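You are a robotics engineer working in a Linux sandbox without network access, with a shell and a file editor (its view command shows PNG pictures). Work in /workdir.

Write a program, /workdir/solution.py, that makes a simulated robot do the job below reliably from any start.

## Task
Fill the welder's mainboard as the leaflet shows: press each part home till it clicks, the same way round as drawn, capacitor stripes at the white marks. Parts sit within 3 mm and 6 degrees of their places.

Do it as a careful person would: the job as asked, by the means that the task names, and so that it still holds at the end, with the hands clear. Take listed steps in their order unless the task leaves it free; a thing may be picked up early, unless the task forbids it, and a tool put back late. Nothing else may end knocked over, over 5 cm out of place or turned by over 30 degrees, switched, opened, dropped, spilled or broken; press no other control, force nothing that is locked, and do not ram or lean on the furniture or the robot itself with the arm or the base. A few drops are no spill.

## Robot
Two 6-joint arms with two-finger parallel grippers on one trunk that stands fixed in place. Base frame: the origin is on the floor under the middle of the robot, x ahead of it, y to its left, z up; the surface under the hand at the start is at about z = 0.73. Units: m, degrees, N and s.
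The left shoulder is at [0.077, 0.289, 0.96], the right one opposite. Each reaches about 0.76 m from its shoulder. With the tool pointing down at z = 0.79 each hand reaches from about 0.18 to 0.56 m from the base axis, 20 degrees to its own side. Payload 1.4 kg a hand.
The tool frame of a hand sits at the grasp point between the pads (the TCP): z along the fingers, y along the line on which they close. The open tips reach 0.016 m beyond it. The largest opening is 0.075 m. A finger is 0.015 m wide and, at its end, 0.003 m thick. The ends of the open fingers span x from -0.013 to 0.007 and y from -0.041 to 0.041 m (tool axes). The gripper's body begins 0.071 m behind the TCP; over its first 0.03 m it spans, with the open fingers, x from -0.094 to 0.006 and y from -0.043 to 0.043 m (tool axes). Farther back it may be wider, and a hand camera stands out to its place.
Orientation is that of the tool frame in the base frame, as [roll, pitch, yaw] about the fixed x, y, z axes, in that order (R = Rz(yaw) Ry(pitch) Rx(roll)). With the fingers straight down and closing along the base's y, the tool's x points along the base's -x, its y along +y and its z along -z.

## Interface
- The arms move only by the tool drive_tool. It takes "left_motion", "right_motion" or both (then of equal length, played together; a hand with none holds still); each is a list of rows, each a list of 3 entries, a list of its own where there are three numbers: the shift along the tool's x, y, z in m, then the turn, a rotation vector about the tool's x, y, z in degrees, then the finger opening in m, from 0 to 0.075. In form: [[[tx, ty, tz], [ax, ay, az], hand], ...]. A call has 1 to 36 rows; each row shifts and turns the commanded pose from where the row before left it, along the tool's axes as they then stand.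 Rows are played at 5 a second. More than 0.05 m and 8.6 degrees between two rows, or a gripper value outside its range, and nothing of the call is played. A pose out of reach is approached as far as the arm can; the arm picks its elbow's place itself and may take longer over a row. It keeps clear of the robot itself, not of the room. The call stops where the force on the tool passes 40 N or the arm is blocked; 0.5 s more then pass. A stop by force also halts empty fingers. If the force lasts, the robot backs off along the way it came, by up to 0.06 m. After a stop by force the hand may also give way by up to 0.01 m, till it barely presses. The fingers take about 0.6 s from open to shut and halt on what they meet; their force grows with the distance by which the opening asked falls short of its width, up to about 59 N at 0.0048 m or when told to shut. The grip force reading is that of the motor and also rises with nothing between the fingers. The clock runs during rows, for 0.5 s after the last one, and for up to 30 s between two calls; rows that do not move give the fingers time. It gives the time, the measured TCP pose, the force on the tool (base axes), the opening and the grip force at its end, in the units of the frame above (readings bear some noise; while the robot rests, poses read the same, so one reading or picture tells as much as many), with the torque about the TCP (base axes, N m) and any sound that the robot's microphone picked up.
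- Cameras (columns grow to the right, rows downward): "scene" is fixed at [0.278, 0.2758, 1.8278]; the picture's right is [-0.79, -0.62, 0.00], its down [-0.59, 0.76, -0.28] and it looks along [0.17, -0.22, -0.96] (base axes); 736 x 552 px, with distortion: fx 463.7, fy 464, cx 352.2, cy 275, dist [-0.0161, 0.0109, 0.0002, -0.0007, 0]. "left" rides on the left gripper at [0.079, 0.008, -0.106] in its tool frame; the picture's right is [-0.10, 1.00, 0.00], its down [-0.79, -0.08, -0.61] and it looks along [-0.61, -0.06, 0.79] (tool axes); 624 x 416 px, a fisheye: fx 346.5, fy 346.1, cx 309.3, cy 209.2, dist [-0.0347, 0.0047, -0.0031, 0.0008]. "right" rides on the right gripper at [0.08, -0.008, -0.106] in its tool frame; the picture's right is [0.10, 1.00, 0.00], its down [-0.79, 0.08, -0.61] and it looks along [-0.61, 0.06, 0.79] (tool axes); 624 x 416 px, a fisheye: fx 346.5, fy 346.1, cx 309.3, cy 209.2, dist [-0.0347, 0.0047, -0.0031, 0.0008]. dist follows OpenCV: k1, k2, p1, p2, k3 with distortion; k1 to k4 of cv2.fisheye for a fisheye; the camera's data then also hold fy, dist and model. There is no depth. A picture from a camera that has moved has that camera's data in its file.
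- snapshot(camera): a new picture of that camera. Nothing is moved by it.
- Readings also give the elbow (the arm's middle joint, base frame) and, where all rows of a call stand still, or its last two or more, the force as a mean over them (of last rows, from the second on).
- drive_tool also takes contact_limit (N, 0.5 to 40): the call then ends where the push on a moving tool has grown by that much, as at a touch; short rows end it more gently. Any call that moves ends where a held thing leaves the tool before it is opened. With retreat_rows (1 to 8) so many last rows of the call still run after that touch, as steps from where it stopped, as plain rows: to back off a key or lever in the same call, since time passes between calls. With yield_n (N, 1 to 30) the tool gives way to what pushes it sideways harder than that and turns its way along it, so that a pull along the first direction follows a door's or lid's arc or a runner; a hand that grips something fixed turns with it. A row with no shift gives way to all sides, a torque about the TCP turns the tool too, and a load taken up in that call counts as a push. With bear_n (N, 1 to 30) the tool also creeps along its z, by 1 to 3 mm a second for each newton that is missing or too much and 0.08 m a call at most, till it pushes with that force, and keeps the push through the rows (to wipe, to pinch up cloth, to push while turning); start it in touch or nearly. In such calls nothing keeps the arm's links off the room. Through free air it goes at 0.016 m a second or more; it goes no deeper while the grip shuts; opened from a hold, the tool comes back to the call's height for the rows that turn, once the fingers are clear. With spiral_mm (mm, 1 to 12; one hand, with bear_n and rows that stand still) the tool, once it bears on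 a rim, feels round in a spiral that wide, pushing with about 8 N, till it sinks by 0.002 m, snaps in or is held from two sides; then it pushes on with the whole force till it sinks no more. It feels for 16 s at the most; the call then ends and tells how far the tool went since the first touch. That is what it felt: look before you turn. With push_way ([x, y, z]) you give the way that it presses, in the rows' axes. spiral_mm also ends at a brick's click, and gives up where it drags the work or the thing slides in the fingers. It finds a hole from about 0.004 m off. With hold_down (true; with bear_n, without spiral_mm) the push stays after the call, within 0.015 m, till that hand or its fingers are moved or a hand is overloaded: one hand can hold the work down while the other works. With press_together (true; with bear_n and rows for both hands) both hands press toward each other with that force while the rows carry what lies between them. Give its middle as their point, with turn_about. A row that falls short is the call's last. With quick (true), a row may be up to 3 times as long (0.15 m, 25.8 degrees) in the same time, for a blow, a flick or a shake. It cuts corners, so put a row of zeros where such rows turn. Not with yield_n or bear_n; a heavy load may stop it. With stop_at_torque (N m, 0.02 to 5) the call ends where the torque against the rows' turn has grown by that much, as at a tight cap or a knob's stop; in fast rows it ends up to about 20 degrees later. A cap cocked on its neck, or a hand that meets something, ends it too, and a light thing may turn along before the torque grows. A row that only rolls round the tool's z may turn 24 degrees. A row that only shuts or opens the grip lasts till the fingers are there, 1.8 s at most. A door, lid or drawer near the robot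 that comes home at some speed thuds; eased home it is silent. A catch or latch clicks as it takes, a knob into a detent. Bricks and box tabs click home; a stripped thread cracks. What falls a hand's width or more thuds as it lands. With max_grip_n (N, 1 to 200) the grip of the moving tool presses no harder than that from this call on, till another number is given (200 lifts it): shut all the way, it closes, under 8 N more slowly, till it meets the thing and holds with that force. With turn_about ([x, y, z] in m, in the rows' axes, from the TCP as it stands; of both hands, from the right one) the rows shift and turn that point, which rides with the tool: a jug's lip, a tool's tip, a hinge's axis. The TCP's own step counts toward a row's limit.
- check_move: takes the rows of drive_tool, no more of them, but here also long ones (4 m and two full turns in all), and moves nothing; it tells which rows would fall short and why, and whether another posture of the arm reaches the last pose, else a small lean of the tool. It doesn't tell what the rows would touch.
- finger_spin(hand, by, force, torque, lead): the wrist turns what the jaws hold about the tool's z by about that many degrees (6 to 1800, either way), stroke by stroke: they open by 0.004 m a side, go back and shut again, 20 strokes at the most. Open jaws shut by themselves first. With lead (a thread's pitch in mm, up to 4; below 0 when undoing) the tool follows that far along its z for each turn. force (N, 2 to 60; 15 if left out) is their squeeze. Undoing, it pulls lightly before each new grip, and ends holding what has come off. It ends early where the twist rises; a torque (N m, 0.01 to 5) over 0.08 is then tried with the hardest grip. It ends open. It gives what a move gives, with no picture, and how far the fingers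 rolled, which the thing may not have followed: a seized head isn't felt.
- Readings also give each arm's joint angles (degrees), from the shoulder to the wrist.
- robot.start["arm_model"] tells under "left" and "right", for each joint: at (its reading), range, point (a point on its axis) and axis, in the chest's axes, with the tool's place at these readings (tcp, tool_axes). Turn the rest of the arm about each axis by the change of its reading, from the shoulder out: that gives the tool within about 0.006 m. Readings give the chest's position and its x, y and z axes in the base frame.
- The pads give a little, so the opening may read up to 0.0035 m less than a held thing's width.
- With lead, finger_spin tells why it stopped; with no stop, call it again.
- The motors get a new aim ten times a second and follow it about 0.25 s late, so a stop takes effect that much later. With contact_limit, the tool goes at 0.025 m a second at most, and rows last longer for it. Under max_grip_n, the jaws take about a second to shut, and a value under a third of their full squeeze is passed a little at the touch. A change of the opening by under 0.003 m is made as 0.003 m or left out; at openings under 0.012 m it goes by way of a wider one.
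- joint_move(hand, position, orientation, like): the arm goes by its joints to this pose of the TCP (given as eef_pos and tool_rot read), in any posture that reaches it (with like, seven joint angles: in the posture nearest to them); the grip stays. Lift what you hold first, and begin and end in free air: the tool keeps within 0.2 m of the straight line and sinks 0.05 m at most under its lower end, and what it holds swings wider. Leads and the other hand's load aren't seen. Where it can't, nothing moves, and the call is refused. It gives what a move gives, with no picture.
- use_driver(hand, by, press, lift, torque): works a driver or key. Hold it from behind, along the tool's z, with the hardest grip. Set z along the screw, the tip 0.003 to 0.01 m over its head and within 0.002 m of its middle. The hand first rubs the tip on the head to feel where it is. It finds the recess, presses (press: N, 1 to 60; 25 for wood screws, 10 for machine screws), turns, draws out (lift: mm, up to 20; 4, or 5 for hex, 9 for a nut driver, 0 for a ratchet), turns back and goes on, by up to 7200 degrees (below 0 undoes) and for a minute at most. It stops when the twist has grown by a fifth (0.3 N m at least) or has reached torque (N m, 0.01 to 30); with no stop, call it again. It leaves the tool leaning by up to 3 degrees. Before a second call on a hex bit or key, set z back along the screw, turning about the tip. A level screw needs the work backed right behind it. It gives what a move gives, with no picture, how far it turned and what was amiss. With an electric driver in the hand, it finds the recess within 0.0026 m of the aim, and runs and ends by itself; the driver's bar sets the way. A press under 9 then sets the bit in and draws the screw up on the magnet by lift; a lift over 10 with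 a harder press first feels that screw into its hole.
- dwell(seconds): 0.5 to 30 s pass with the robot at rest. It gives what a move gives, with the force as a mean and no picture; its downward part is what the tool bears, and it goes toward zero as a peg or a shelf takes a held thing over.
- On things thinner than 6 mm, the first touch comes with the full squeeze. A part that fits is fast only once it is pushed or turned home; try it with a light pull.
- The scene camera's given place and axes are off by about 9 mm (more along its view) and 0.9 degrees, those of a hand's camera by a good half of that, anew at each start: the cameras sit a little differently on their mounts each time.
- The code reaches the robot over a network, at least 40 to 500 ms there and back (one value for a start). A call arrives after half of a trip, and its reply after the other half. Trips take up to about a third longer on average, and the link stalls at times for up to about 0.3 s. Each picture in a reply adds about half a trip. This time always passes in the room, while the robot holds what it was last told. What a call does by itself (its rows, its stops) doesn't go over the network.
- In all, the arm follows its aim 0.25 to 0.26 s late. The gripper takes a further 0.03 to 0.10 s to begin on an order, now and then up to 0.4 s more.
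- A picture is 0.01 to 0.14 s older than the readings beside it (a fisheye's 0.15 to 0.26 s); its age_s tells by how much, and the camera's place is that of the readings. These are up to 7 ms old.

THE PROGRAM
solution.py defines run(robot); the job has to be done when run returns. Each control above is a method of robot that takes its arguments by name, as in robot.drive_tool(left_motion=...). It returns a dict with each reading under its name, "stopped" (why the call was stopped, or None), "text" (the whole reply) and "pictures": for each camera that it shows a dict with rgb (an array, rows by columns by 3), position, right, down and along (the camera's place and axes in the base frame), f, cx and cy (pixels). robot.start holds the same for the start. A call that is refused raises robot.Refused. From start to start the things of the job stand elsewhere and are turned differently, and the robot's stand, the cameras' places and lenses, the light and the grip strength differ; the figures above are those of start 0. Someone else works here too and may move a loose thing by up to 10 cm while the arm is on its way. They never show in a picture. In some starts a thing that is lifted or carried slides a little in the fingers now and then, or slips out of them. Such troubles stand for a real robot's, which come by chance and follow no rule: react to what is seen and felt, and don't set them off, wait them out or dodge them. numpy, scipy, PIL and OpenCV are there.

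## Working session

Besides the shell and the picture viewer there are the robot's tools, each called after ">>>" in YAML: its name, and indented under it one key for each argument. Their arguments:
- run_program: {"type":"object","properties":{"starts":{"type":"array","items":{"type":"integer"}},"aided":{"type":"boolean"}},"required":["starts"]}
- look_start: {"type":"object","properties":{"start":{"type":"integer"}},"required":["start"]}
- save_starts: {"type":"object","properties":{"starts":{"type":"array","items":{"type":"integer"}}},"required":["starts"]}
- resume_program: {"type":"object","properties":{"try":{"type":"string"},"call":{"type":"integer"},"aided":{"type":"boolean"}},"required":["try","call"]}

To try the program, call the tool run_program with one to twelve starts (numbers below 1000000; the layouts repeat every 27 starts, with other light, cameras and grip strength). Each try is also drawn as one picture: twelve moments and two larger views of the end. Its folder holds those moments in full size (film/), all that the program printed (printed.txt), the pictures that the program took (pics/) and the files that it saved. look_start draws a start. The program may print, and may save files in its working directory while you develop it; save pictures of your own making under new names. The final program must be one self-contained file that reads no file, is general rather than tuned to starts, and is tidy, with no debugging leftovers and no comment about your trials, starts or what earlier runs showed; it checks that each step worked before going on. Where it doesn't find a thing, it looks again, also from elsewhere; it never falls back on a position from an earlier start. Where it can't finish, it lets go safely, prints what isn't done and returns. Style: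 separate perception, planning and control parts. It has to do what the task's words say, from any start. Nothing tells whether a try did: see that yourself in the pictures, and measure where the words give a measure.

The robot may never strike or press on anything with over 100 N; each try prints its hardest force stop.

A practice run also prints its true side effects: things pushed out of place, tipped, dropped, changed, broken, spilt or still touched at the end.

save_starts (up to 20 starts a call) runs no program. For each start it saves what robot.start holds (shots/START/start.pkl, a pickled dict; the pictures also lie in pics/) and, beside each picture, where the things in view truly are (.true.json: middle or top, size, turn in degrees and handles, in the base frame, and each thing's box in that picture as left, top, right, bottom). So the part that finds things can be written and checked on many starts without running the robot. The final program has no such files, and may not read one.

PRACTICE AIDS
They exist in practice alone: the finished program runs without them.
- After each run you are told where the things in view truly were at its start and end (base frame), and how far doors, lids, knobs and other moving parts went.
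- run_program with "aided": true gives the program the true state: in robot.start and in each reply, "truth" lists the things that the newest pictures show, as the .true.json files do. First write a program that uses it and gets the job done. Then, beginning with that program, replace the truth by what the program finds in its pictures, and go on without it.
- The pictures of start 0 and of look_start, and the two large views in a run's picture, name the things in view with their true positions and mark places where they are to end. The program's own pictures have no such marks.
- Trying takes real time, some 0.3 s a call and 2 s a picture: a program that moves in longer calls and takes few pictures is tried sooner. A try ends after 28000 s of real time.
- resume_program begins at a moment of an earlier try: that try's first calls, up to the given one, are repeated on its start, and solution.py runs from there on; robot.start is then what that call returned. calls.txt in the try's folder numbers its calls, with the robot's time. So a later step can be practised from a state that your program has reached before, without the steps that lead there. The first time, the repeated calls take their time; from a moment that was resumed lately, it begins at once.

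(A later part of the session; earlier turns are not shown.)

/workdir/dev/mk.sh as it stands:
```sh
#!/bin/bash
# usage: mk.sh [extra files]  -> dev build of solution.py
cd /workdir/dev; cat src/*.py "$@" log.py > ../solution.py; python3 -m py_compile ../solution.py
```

```bash
cd /workdir; python3 dev/cv.py "F[12]" 021 | tail -60; python3 dev/cv.py "F1 F2" 021 | tail -20
```

```text
021_start35  F2  20 -1 [ 3.2 -3.4  3.4] [-1.2  8.3 -0.5] [-0.9 -2.7  2.3] OK F6  b0.82 p0.60 -0.2  
021_start28  F2  30 -1 [ 3.6 -3.   2.4] [-0.8  8.7 -0.4] [ 0.6 -2.8  1.3] OK F6  b0.74 p0.61 0.9  
021_start62  F2  25 -1 [ 2.4 -2.5  2.9] [ 0.2  8.5 -0.1] [ 2.  -2.6  1.6] OK F30  b0.77 p0.55 0.6  
021_start63  F1  10 -1 [ 3.4 -2.2  2.5] [-0.6  8.3 -0. ] [-0.6 -1.3  2. ] OK F6  b0.81 p0.47 -0.1  
021_start63  F2   5 -1 [ 3.8 -1.8  1.8] [-0.6  8.5 -0.1] [-0.6 -1.5  0.8] OK F6  b0.79 p0.53 -0.3  
021_start35  F1   5  1 [-1.5 -1.6  3.3] [-0.4 -7.9 -0.2] [ 0.6 -0.9  1.3] OK F6  b0.84 p0.78 -0.2  
021_start64  F1  10 -1 [ 2.8 -1.6  1.4] [-0.3  9.  -0.2] [-1.1 -0.7  0.9] OK F6  b0.78 p0.40 -0.3  
021_start30  F1  10 -1 [ 2.3 -1.5  1. ] [-0.5  9.1  0.2] [ 2.6 -1.3  1. ] OK F6  b0.80 p0.48 -0.2  
021_start44  F1  10 -1 [ 2.9 -1.4  2.5] [ 0.1  8.9 -0.1] [-0.7 -0.8  1.9] OK F6  b0.77 p0.48 -0.2  
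021_start62  F1  10 -1 [ 2.  -1.4  4.6] [-0.4  8.8  0.1] [-0.7 -1.3  1.7] OK F6  b0.83 p0.49 -0.1  
021_start54  F1  10 -1 [ 3.3 -1.2  4.1] [-0.3  7.9 -0.1] [ 1.1 -0.7  2. ] OK F6  b0.81 p0.55 -0.1  
021_start30  F2  10 -1 [ 1.7 -1.   3.9] [-0.3  8.2 -0. ] [-0.6 -1.7  1.9] OK F6  b0.75 p0.55 0.0  
021_start33  F2  10 -1 [ 2.  -1.   3.5] [-0.5  8.1 -0.1] [-0.8 -1.3  1.4] OK F6  b0.76 p0.53 -0.2  
021_start44  F2  30 -1 [ 0.5 -1.   2.4] [-0.9  9.5  0.3] [ 0.8 -0.4  4.8] OK F13  b0.73 p0.40 2.6  
021_start33  F1  10 -1 [ 2.9 -0.9  5. ] [-0.1  8.6  0. ] [ 0.1 -0.8  1.8] OK F6  b0.81 p0.46 -0.1  
021_start54  F2  10 -1 [ 2.1 -0.6  2.8] [-0.4  8.4 -0. ] [ 1.1 -1.   0.7] OK F6  b0.76 p0.54 -0.0  
021_start57  F1  10 -1 [ 1.4 -0.6  3.9] [-0.2  8.6  0.1] [-0.5 -1.1  1. ] OK F6  b0.82 p0.45 -0.2  
021_start28  F1   5 -1 [ 1.9 -0.5  3. ] [-0.1  8.7 -0.1] [-0.7 -0.6  2.9] OK F13  b0.77 p0.53 0.1  
021_start57  F2  10 -1 [ 1.6 -0.4  3.6] [-0.3  8.6 -0.1] [-0.5 -1.3  1.7] OK F6  b0.80 p0.64 -0.0  
021_start64  F2  10 -1 [1.  0.1 3. ] [0.1 8.2 0.2] [-0.6 -1.3  0.6] OK F6  b0.73 p0.56 -0.2  
021_start30  F1 F2  20 -1 [ 4.9 -4.   2.2] [ 2.8  3.8 -0.1] [-0.4  0.   0.7] OK F13  b0.82 p0.77 0.9  
021_start28  F1 F2  20 -1 [ 4.3 -3.7  1.6] [ 2.7  3.  -0.3] [-0.8 -1.   1.8] OK F13  b0.75 p0.63 0.5  
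021_start33  F1 F2  20 -1 [ 3.4 -3.5  1.5] [ 3.1  3.5 -0. ] [-0.5 -0.7  1.6] OK F25  b0.80 p0.61 -3.0  
021_start35  F1 F2  20 -1 [ 2.3 -3.5  2.3] [2.7 3.7 0. ] [-0.7  0.1  0.2] OK F13  b0.84 p0.74 -0.0  
021_start62  F1 F2  20 -1 [ 3.7 -3.4  2. ] [2.8 3.5 0.2] [-0.4  0.   0.5] OK F19  b0.83 p0.70 0.8  
021_start63  F1 F2  20 -1 [ 2.9 -3.2  1.7] [2.7 3.5 0. ] [ 0.4 -0.1  0.7] OK F19  b0.84 p0.68 0.8  
021_start44  F1 F2  20 -1 [ 3.6 -2.7  1.8] [2.8 4.3 0.2] [-0.5 -0.2  0.8] OK F13  b0.76 p0.69 0.4  
021_start54  F1 F2  20 -1 [ 4.  -2.7  0.9] [ 3.3  3.2 -0.1] [-0.5  0.   0.7] OK F19  b0.80 p0.70 0.2  
021_start64  F1 F2  25 -1 [ 3.7 -2.1  2. ] [ 2.8  4.3 -0.2] [-0.5 -0.3  0.5] OK F19  b0.76 p0.71 -0.0  
021_start57  F1 F2  20 -1 [ 1.9 -1.7  1.3] [3.3 3.8 0.1] [ 1.1 -0.1  0.5] OK F13  b0.84 p0.75 0.5  
```

```bash
cd /workdir/dev; cat src/g_job.py
```

```text
# --------------------------------------------------------------------- Job

TRAVEL, APPROACH, CREEP = 35 * MM, 12 * MM, 4 * MM
# Tool poses on the left side, as x, y, z, yaw and tilt.
PARKED = (0.32, 0.46, 0.96, 0, 0)
BOARD_VIEWS = ((0.36, 0.2, 0.96, -22, 14), (0.5, 0.1, 0.92, 0, 15))
TABLE_VIEWS = ((0.5, 0.3, 0.94, 0, 8), (0.49, 0.47, 0.94, 0, 8), (0.33, 0.46, 0.95, 0, 0), (0.34, 0.27, 0.95, 0, 0))
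OTHER_VIEWS = ((0.33, 0.08, 0.95, 0, 0), (0.46, 0.05, 0.94, 0, 5), (0.43, 0.2, 0.95, -25, 8), (0.42, 0.38, 0.96, 25, 5))
AIM_LEEWAY = np.array([1.2 * MM, 1.2 * MM, 2.5 * MM, 1.3 * DEG, 1.3 * DEG, 0.6 * DEG])
GRASP_LEEWAY = np.array([1.8 * MM, 1.8 * MM, 1.3 * MM, 2 * DEG, 2 * DEG, 2 * DEG])
# How far from its corner, along and across, a part may seem to be when it is truly there.
CORNER_LEEWAY = np.array([2.5, 5.0]) * MM
# Newtons down and toward the corner, and degrees of pitch, as a part is pressed home.
PRESSES = ((13, 1, 0), (19, 0, 0), (25, 0, 0), (30, 0, 0), (26, 0, -4), (28, 0, 8), (30, 0, -4))
PAD_GIVE = 0.7 * MM
ROUNDS = 16


def station(hand, view):
    x, y, z, yaw, tilt = view
    return tool_pose((x, SIDES[hand] * y, z), SIDES[hand] * yaw * DEG, tilt * DEG)


def pinched(kind, grip):
    """The nearest pose in the tool's frame in which a part lies squarely between the pads."""
    along = grip[:3, 2 if kind.round else np.argmax(np.abs(grip[1, :3]))]
    wanted = along * ([1, 0, 1] if kind.round else [0, 1, 0])
    rotation = turn(np.cross(along, wanted / np.linalg.norm(wanted))) @ grip[:3, :3]
    return pose(apply(grip, kind.middle) * [1, 0, 1] - rotation @ kind.middle, rotation)


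class Dropped(Exception):
    """The part has left the fingers."""


class Worker:
    """One arm with its camera, and the part that it holds.

    taken is that part's pose in the tool's frame as it was grasped or has slid to since; grip, as it was last seen.
    """

    def __init__(self, robot, planner, hand):
        self.hand, self.planner, self.calibration, self.scene = hand, planner, planner.calibration, planner.scene
        self.arm = Arm(robot, hand, self.calibration)
        self.eye = Eye(robot, self.arm)
        self.kind = self.grip = self.taken = None
        self.like = ""  #dev

    def carry_level(self):
        return (TABLE if self.scene.board is None else self.scene.table()) + BOARD_HEIGHT + CARRY_HEIGHT

    def rise(self):
        """Straight up, till the fingers and what they hold are above everything."""
        arm = self.arm
        for _ in range(3):
            tool = arm.tool()
            lowest = apply(self.part(), self.kind.outline)[:, 2].min() if self.kind else tool[2, 3] - 16 * MM
            if lowest < self.carry_level() - 10 * MM:
                with contextlib.suppress(Halted):
                    arm.glide((shifted(tool, UP * (self.carry_level() - lowest)), APPROACH))
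        arm.correction = HERE
        arm.regain_step()

    def cross(self, goal, *legs):
        """Move the tool over everything to a goal; a wide turn goes by the middle of the two postures."""
        arm, way = self.arm, [goal]
        self.rise()
        if angle_between(arm.tool(), goal) > 60 * DEG:
            middle = arm.tool((arm.links + self.planner.posture(self.hand, goal)[0]) / 2)
            way.insert(0, at_height(middle, max(arm.tool()[2, 3], goal[2, 3]) + 15 * MM))
        self.check_hold()
        arm.glide(*[(stage, TRAVEL) for stage in way], *legs)
        self.check_hold()

    def travel(self, spot):
        """Go to a station; False if the arm is stopped on the way."""
        try:
            self.cross(station(self.hand, spot))
        except Halted:
            return False
        return True

    def survey(self, spots):
        """Look from these stations, to place the board and the parts."""
        arm, eye, scene = self.arm, self.eye, self.scene
        self.rise()
        arm.jaw = 0
        for spot in filter(self.travel, spots):
            view = eye.look()
            if spot == BOARD_VIEWS[0]:
                eye.settle_mount(view)
                view.hold(arm.tool(), eye.mount)
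            if self.calibration.board is None:
                scene.board = view.guess_board()
            self.sight_board(view, view.fit_board(scene, rough=True))
            if self.calibration.board is not None:
                scene.place_stand(view.paper_votes(scene))
                if spot not in BOARD_VIEWS:
                    Search(view, scene).run()

    def sight_board(self, view, fit):
        """Learn the arm's errors from the board's fit in a view."""
        seen = inverse(view.mount) @ fit.frame
        if fit.likeness > 0.55 and self.calibration.sight(self.hand, self.arm.links, seen, fit.information):
            self.scene.move_board(self.calibration.board)
            view.hold(self.arm.tool(), view.mount)

    def approach(self, pick):
        """Go over a part and look; False if things have changed since the plan was made."""
        scene, item = self.scene, pick.item
        self.rise()
        self.arm.jaw = WIDEST
        lookout = self.planner.lookout(pick)
        self.cross(at_height(lookout, self.carry_level() + 16 * MM), (lookout, APPROACH))
        view = self.eye.look()
        self.sight_board(view, view.fit_board(scene))
        before = item.frame
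        new = Search(view, scene).run()
        say("look", item in scene.loose, item.frame is not before, [(i.kind.name, i.frame[:3, 3].round(3)) for i in new], mmdeg(pose_error(before, item.frame)), round(float(item.likeness), 2))  #dev
        return (item in scene.loose and np.linalg.norm(item.frame[:3, 3] - before[:3, 3]) < 12 * MM
                and all(np.linalg.norm(other.centre() - item.centre()) > 0.12 for other in new))

    def sight_part(self, pick):
        """Correct a part's pose from close by; False if it isn't seen there."""
        view, item = self.eye.look(), pick.item
        prior = spread((3, 3, 0.3 if pick.grasp.flat else 2), (0.5, 0.5, 2))
        fit = view.fit_item(item, view.scenery(self.scene, item), prior, reach=14)
        note("down", kind=item.kind.name, frame=fit.frame, height=self.arm.tool()[2, 3] - item.frame[2, 3])  #dev
        say("down", mmdeg(pose_error(self.arm.tool(), item.frame @ pick.grasp.tool)), mmdeg(pose_error(item.frame, fit.frame)), round(float(fit.likeness), 2))  #dev
        if fit.likeness > 0.4:
            item.frame = upright(fit.frame[:3, 3], yaw_of(fit.frame))
        return fit.likeness > 0.4

    def close_in(self, pick, height):
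        """Bring the open fingers to this height over their grasp, by sight; False if they don't get there."""
        arm, item, grasp = self.arm, pick.item, pick.grasp
        item.frame = item.squared()
        goal = shifted(item.frame @ grasp.tool, UP * height)
        arm.glide((shifted(goal, UP * 4 * MM), 8 * MM))
        if grasp.flat and not height:
            # The fingers end at the table, so a light touch tells its height.
            arm.creep(shifted(goal, -6 * MM * UP))
            item.frame = at_height(item.frame, arm.tool()[2, 3] - grasp.tool[2, 3] + grasp.tips)
        if not self.sight_part(pick):
            return False
        goal = shifted(item.frame @ grasp.tool, UP * height)
        for _ in range(4):
            if not arm.steer(goal, GRASP_LEEWAY * [1, 1, 6 if height else 1, 1, 1, 1]):
                break
        return np.linalg.norm(pose_error(arm.tool(), goal)[:2 if height else 3]) < 5 * MM

    def pick(self, plan):
        """Take hold of a part that the hand has approached; False if the fingers don't get it."""
        arm, item, grasp = self.arm, plan.pick.item, plan.pick.grasp
        opening = grasp.width + 2 * plan.pick.gap
        arm.jaw = min(opening, WIDEST)
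        above = item.kind.size[2] + 22 * MM - grasp.tool[2, 3]
        if not (self.close_in(plan.pick, above) and self.close_in(plan.pick, 0)):
            return False
        grip = pinched(item.kind, inverse(arm.tool()) @ item.frame)
        arm.set_jaw(0)
        say("shut", round(arm.opening / MM, 1), round(grasp.width / MM, 1), mmdeg(pose_error(arm.tool(), item.frame @ grasp.tool)))  #dev
        held = (grasp.width - 5 * MM if plan.place else 2 * MM) < arm.opening < grasp.width + 3 * MM
        if not held or self.crosswise(item, grasp):
            arm.set_jaw(opening)
            return False
        if grasp.flat and plan.place:
            item.frame = arm.tool() @ grip
            self.sight_part(plan.pick)
            grip = pinched(item.kind, inverse(arm.tool()) @ item.frame)
        self.scene.loose.remove(item)
        arm.sounds.clear()
        self.kind, self.grip, self.taken = item.kind, grip, grip
        note("taken", kind=item.kind.name, taken=self.taken)  #dev
        return True

    def crosswise(self, item, grasp):
        """The cover looks square; if the fingers find it a quarter turn off, correct its pose and say so."""
        mean = COVER.size[:2].mean()
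        if item.kind is not COVER or (self.arm.opening + PAD_GIVE > mean) == (grasp.width > mean):
            return False
        say("crosswise")  #dev
        item.frame = min((item.frame @ upright(0, quarter * DEG) for quarter in (-90, 90)),
                         key=lambda frame: angle_between(frame, self.scene.board))
        return True

    def clicked(self):
        return self.arm.sounds[-1:] == ["snap"]

    def check_hold(self):
        if self.kind and self.arm.opening < 2 * MM:
            raise Dropped

    def part(self):
        return self.arm.tool() @ self.grip

    def move_part(self, goal, pace):
        self.arm.glide((goal @ inverse(self.grip), pace))
        self.check_hold()

    def carry(self, goal):
        self.cross(at_height(goal, self.carry_level()) @ inverse(self.grip))

    def let_go(self, opening):
        if self.kind:
            self.scene.sought = Item(self.kind, self.part())
        self.kind = self.grip = self.taken = None
        with contextlib.suppress(Halted):
            self.arm.set_jaw(opening)
        self.rise()

    def set_down(self, plan):
        """Stand the held part on the table; one that is rolled on the way has to be looked for afterwards."""
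        arm, release = self.arm, plan.pick.release
        rolled = release is not plan.pick.grasp
        if rolled:
            self.kind, self.grip = release.kind, inverse(release.tool)
        self.carry(plan.spot)
        if not rolled:
            self.find_held(self.eye.look())
        with contextlib.suppress(Halted):
            self.move_part(shifted(plan.spot, UP * 14 * MM), APPROACH)
            for _ in range(2):
                arm.steer(shifted(plan.spot, UP * 10 * MM) @ inverse(self.grip), 1.5 * GRASP_LEEWAY)
            arm.creep(shifted(plan.spot, -3 * MM * UP) @ inverse(self.grip))
            arm.bear(self.grip[:3, 3], -4 * UP, -UP, rows=3)
            arm.relax()
        self.check_hold()
        part = self.part()
        say("set down", mmdeg(pose_error(plan.spot, part)), self.like, arm.reply[self.hand + "_force"])  #dev
        if part[2, 3] > plan.spot[2, 3] + 20 * MM:
            raise Halted
        if not rolled:
            frame = upright((*part[:2, 3], self.scene.table()), yaw_of(part))
            self.scene.loose.append(Item(self.kind, frame, plan.pick.item.stray))
        self.let_go(release.width + 2 * plan.drop.gap)

    def observe(self, learn=False):
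        """Find the held part and the board in a new picture, and correct the arm's pose; False without the board."""
        arm, scene = self.arm, self.scene
        self.check_hold()
        view = self.eye.look()
        held = [Body(self.kind.pieces, view.mount @ self.grip)]
        board = view.fit_board(scene, extra=held)
        if board.likeness < 0.45:
            board = max(board, view.fit_board(scene, True, held), key=lambda fit: fit.likeness)
        if board.likeness > 0.35:
            arm.correction = HERE
            if learn:
                self.sight_board(view, board)
            arm.correction = scene.board @ inverse(board.frame) @ view.mount @ inverse(arm.tool())
        view.hold(arm.tool(), view.mount)
        self.find_held(view)
        note("observe", kind=KINDS.index(self.kind), part=view.mount @ self.grip, board=board.frame, filled=[LEAFLET.index(p) for p in scene.filled], grip=self.taken, sboard=scene.board)  #dev
        self.like = f"b{board.likeness:.2f} " + self.like  #dev
        return board.likeness > 0.35

    def find_held(self, view):
        fit, slid = view.find_held(self.kind, self.taken, self.scene)
        self.grip = inverse(view.mount) @ fit.frame
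        self.like = f"p{fit.likeness:.2f} {step_between(self.taken, self.grip)[2] / MM:.1f}" + f" SLIP {mmdeg(step_between(self.taken, self.grip))}" * slid  #dev
        if slid:
            self.taken = pinched(self.kind, self.grip)

    def seat_error(self, place, point=np.zeros(3)):
        """How far a point of the held part is from where it belongs, in the board's axes."""
        return apply(inverse(self.scene.board @ place.seat) @ self.part(), point) - point

    def report(self, tag, place, entry):  #dev
        say(tag.ljust(6), (self.seat_error(place, entry.corner) / MM).round(1), (step_between(self.scene.board @ place.seat, self.part())[3:] / DEG).round(1), self.like, "SNAP" * self.clicked(), f"F{self.arm.reply[self.hand + '_force'][2]}" * (tag[0] == "F"))  #dev
        self.like = ""  #dev

    def touch_down(self, place, entry):
        """Set the part's low corner down inside the socket; False if the board isn't seen."""
        arm, goal = self.arm, self.scene.board @ place.seat @ entry.frame
        for height, pace in ((20 * MM, APPROACH), (8 * MM, CREEP)):
            self.move_part(shifted(goal, UP * height + [2 * MM, 0, 0]), pace)
            seen = self.observe()
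            self.report("hover", place, entry)  #dev
        if not seen:
            return False
        for _ in range(5):
            if not arm.nudge(self.grip, goal, 5 * MM, AIM_LEEWAY):
                break
        self.report("aim", place, entry)  #dev
        corner = apply(self.grip, entry.corner)
        arm.lower(corner, self.part()[2, 3] - goal[2, 3] + 2 * MM)
        arm.bear(corner, -2.5 * UP, -UP, rows=2)
        self.report("touch", place, entry)  #dev
        return True

    def sweep(self, place, entry):
        """Slide the part's low corner along both walls into the socket's corner; False if it isn't there."""
        arm, seat = self.arm, self.scene.board @ place.seat
        ways = [seat[:3, axis] * entry.sweep[axis] for axis in (1, 0) if entry.sweep[axis]]
        if not ways or self.clicked():
            return True
        for force, down in ((4.5, 3.3), (7, 4.3)):
            for way in ways:
                goal = shifted(arm.tool(), way * (way @ seat[:3, :3] @ entry.short))
                push = force * way + 1.5 * (sum(ways) - way) * (way is not ways[0]) - down * UP
                arm.bear(apply(self.grip, entry.corner), push, way - 0.5 * UP, goal)
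            self.observe()
            self.report("sweep", place, entry)  #dev
            beyond = (self.seat_error(place, entry.corner) * entry.sweep)[:2] / CORNER_LEEWAY
            if beyond.min() > -0.5 or beyond.max() > 1:
                break
        return beyond.max() < 1 and beyond.min() > -1.5

    def press(self, place, entry):
        """Right the part in its corner and press it home, harder and harder and at last rocking, till it clicks."""
        arm, seat, foot = self.arm, self.scene.board @ place.seat, self.grip[:3, 3]
        aside = seat[:3, :3] @ entry.sweep
        righted = turned(self.part(), entry.corner, pose_error(self.part(), seat)[3:])
        arm.bear(foot, -6 * UP + 2.5 * aside, -UP, righted @ inverse(self.grip), rows=8)
        self.report("F6", place, entry)  #dev
        for force, share, pitch in PRESSES:
            if self.clicked() or np.abs(self.seat_error(place)[:2]).max() > (7 + 0.4 * force) * MM:
                break
            self.check_hold()
            rocked = turned(arm.tool(), foot, seat[:3, 0] * pitch * DEG)
            with contextlib.suppress(Halted):
                arm.bear(foot, -force * UP + share * aside, -UP, rocked if pitch else None)
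            self.report(f"F{force:.0f}", place, entry)  #dev
        arm.relax()

    def seat(self, place, entry):
        """One try at a socket; a part that springs out again is pressed once more."""
        with contextlib.suppress(Halted):
            if self.touch_down(place, entry) and self.sweep(place, entry):
                self.press(place, entry)
        with contextlib.suppress(Halted):
            if self.arm.sounds[-2:] == ["snap", "pop"]:
                self.press(place, entry)
        return self.clicked()

    def insert(self, plan):
        """Bring the held part home and let go of it; False if it is still in the hand."""
        place, taken = plan.place, self.taken
        self.carry(self.scene.board @ place.seat)
        for attempt in range(len(ENTRIES)):
            self.observe(learn=not attempt)
            slid = step_between(taken, self.taken)
            if np.linalg.norm(slid[:3]) > 8 * MM or np.linalg.norm(slid[3:]) > 8 * DEG:
                say("regrasp", self.like)  #dev
                break
            if self.seat(place, Entry(place.kind, plan.side, attempt)):
                say("RESULT", place.label, attempt)  #dev
                self.let_go(plan.pick.grasp.width + 2 * plan.drop.gap)
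                if not self.clicked():
                    raise Dropped
                self.scene.filled.append(place)
                return True
            self.observe()  #dev
            self.report("end", place, Entry(place.kind, plan.side, attempt))  #dev
            self.rise()
        return False


class Job:
    """The whole task: which hand does what, and what is tried after a mishap."""

    def __init__(self, robot):
        self.robot, self.scene = robot, Scene()
        self.planner = Planner(Calibration({hand: Chain(robot.start, hand) for hand in SIDES}), self.scene)
        self.workers = {hand: Worker(robot, self.planner, hand) for hand in SIDES}
        self.active = None

    def park(self):
        if self.active:
            self.active.travel(PARKED)

    def use(self, hand):
        """Only one arm at a time is over the table; a stop of one resets the command of the other."""
        worker = self.workers[hand]
        if worker is not self.active:
            self.park()
            self.active, worker.arm.in_step = worker, False
        return worker

    def begin(self):
        """Survey the table; False if the board isn't found."""
        for hand, worker in self.workers.items():
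            worker.arm.jump(worker.arm.reach(station(hand, PARKED))[0])
        for spots in (BOARD_VIEWS + TABLE_VIEWS, OTHER_VIEWS + BOARD_VIEWS + TABLE_VIEWS):
            for hand in reversed(SIDES):
                self.use(hand).survey(spots)
            say("missing", {kind.name: self.scene.missing(kind) for kind in KINDS if self.scene.missing(kind)})  #dev
            note("layout", board=self.scene.board, loose=[(KINDS.index(i.kind), i.frame) for i in self.scene.loose])  #dev
            if self.planner.calibration.board is not None:
                return True
        return False

    def search(self, kinds):
        """Look round, first where the part in work was last, till all parts of these kinds are found."""
        last = self.scene.sought.frame[:2, 3]
        for hand in sorted(SIDES, key=lambda hand: -SIDES[hand] * last[1]):
            ahead = last * [1, SIDES[hand]] - [0.08, 0]
            for spot in sorted(TABLE_VIEWS + OTHER_VIEWS, key=lambda spot: np.linalg.norm(spot[:2] - ahead)):
                if all(self.scene.missing(kind) <= 0 for kind in kinds):
                    return
                self.use(hand).survey([spot])
                say("search", hand, spot, [(i.kind.name, i.frame[:3, 3].round(3), round(yaw_of(i.frame) / DEG), round(float(i.likeness), 2)) for i in self.scene.loose if i.stray])  #dev

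    def choose(self, place):
        """The next plan for this place; if there is none, the parts round about are looked at afresh."""
        scene = self.scene
        self.search([place.kind])
        plan = self.planner.plan(place)
        for item in scene.items(place.kind) if plan is None else ():
            scene.sought = item
            scene.loose = [other for other in scene.loose if np.linalg.norm(other.centre() - item.centre()) > 0.15]
            self.search(KINDS)
        return plan or self.planner.plan(place) or self.planner.clearing(place)

    def carry_out(self, plan):
        """Follow a plan; True if it ends with the part home."""
        worker = self.use(plan.pick.hand)
        self.scene.sought = plan.pick.item
        if not worker.approach(plan.pick):
            return False
        self.planner.failed.append(plan.pick)
        if not worker.pick(plan):
            return False
        if plan.place is None:
            self.planner.failed.pop()
            worker.set_down(plan)
        elif worker.insert(plan):
            return True
        else:
            say("RESULT", plan.place.label, "put back")  #dev
            worker.set_down(self.planner.put_back(plan))
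        return False

    def free_hand(self, plan):
        """After a mishap: stand what the hand still holds on the table, open it and lift it."""
        worker = self.workers[plan.pick.hand]
        if worker.kind:
            with contextlib.suppress(Dropped, Halted):
                worker.check_hold()
                worker.set_down(self.planner.put_back(plan) if plan.place else plan)
        worker.let_go(max(worker.arm.jaw, plan.pick.grasp.width + 2 * plan.pick.gap))

    def fill(self, place):
        """Bring a part into this place; False if that fails in every round."""
        scene, idle = self.scene, 0
        if place.kind is COVER and scene.filled != LEAFLET[:LEAFLET.index(place)]:
            return False
        self.planner.failed.clear()
        scene.sought = Item(place.kind, scene.board)
        for _ in range(ROUNDS):
            plan = self.choose(place)
            if plan is None:
                say("RESULT", place.label, "no plan")  #dev
                idle += 1
                if idle == 2:
                    break
                continue
            say("PLAN", place.label, plan.pick.hand, "tilt", round(tilt_of(plan.pick.grasp.tool) / DEG), "side", plan.side, "cost", round(plan.cost, 1), plan.pick.item.frame[:3, 3].round(3), "" if plan.place else f"DETOUR {plan.pick.item.kind.name} h{heading_of(plan.pick.item.frame @ plan.pick.grasp.tool) / DEG:.0f} -> {plan.pick.release.kind.name} {plan.spot[:2, 3].round(2)} h{heading_of(plan.spot @ plan.pick.release.tool) / DEG:.0f} t{tilt_of(plan.pick.release.tool) / DEG:.0f}")  #dev
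            try:
                if self.carry_out(plan):
                    return True
            except (Dropped, Halted, self.robot.Refused):
                say("RESULT", place.label, "mishap", _tb.format_exc().split("\n")[-2])  #dev
                scene.dropped.add(plan.pick.item.kind.base)
                self.free_hand(plan)
            except Exception:
                self.free_hand(plan)
                raise
        return False


def run(robot):
    job = Job(robot)
    try:
        if job.begin():
            for place in LEAFLET:
                job.fill(place)
        job.park()
    except Exception as error:
        print(_tb.format_exc())  #dev
        print(f"Stopped early: {error!r}")
    undone = [place.label for place in LEAFLET if place not in job.scene.filled]
    print("Not seated: " + ", ".join(undone) if undone else "All parts are seated.")
```

```bash
cd /workdir/dev; ./mk.sh dv.py; cat dv.py log.py
```

```text
_fill = Job.fill
def _limited(self, place):
    if _N[0] > 1250:
        return False
    return _fill(self, place)
Job.fill = _limited
ROUNDS = 9


import pickle as _pk, time as _time, traceback as _tb
_LOG=[]; _N=[0]
def note(tag,**k): _LOG.append((tag,_N[0],k))
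_TXT=[]
np.set_printoptions(suppress=True,linewidth=200,legacy='1.25') if int(np.__version__[0])>1 else np.set_printoptions(suppress=True,linewidth=200)
def mmdeg(error): return (error * np.repeat([1 / MM, 1 / DEG], 3)).round(1)
def say(*a):
    _TXT.append(f'{_N[0]:4d} '+' '.join(map(str,a)))
    with open('say.txt','a') as f: f.write(_TXT[-1]+'\n')
class _Rec:
    def __init__(s,robot): s.r=robot; s.start=robot.start; s.Refused=robot.Refused
    def __getattr__(s,name):
        def call(**k):
            rep=getattr(s.r,name)(**k); _N[0]+=1
            note('call',name=name,args=k,reply={a:({c:{x:y for x,y in p.items() if x!='rgb'} for c,p in b.items()} if a=='pictures' and b else b) for a,b in rep.items()})
            return rep
        return call
_view=Eye.view
def _v(s,data):
    v=_view(s,data); v.n=_N[0]; note('view',hand=s.arm.hand,tool=s.arm.tool(),mount=s.mount,opening=s.arm.opening,links=s.arm.links,joints=s.arm.joints,command=s.arm.command); return v
Eye.view=_v
_run=run
def run(robot):
    t=_time.process_time()
    try: _run(_Rec(robot))
    finally:
        _pk.dump((robot.start,_LOG),open('log.pkl','wb')); print('cpu',round(_time.process_time()-t),' '.join(l.split('RESULT')[1].strip().replace(' ',':') for l in _TXT if 'RESULT' in l and not l.endswith(' 0')))
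```

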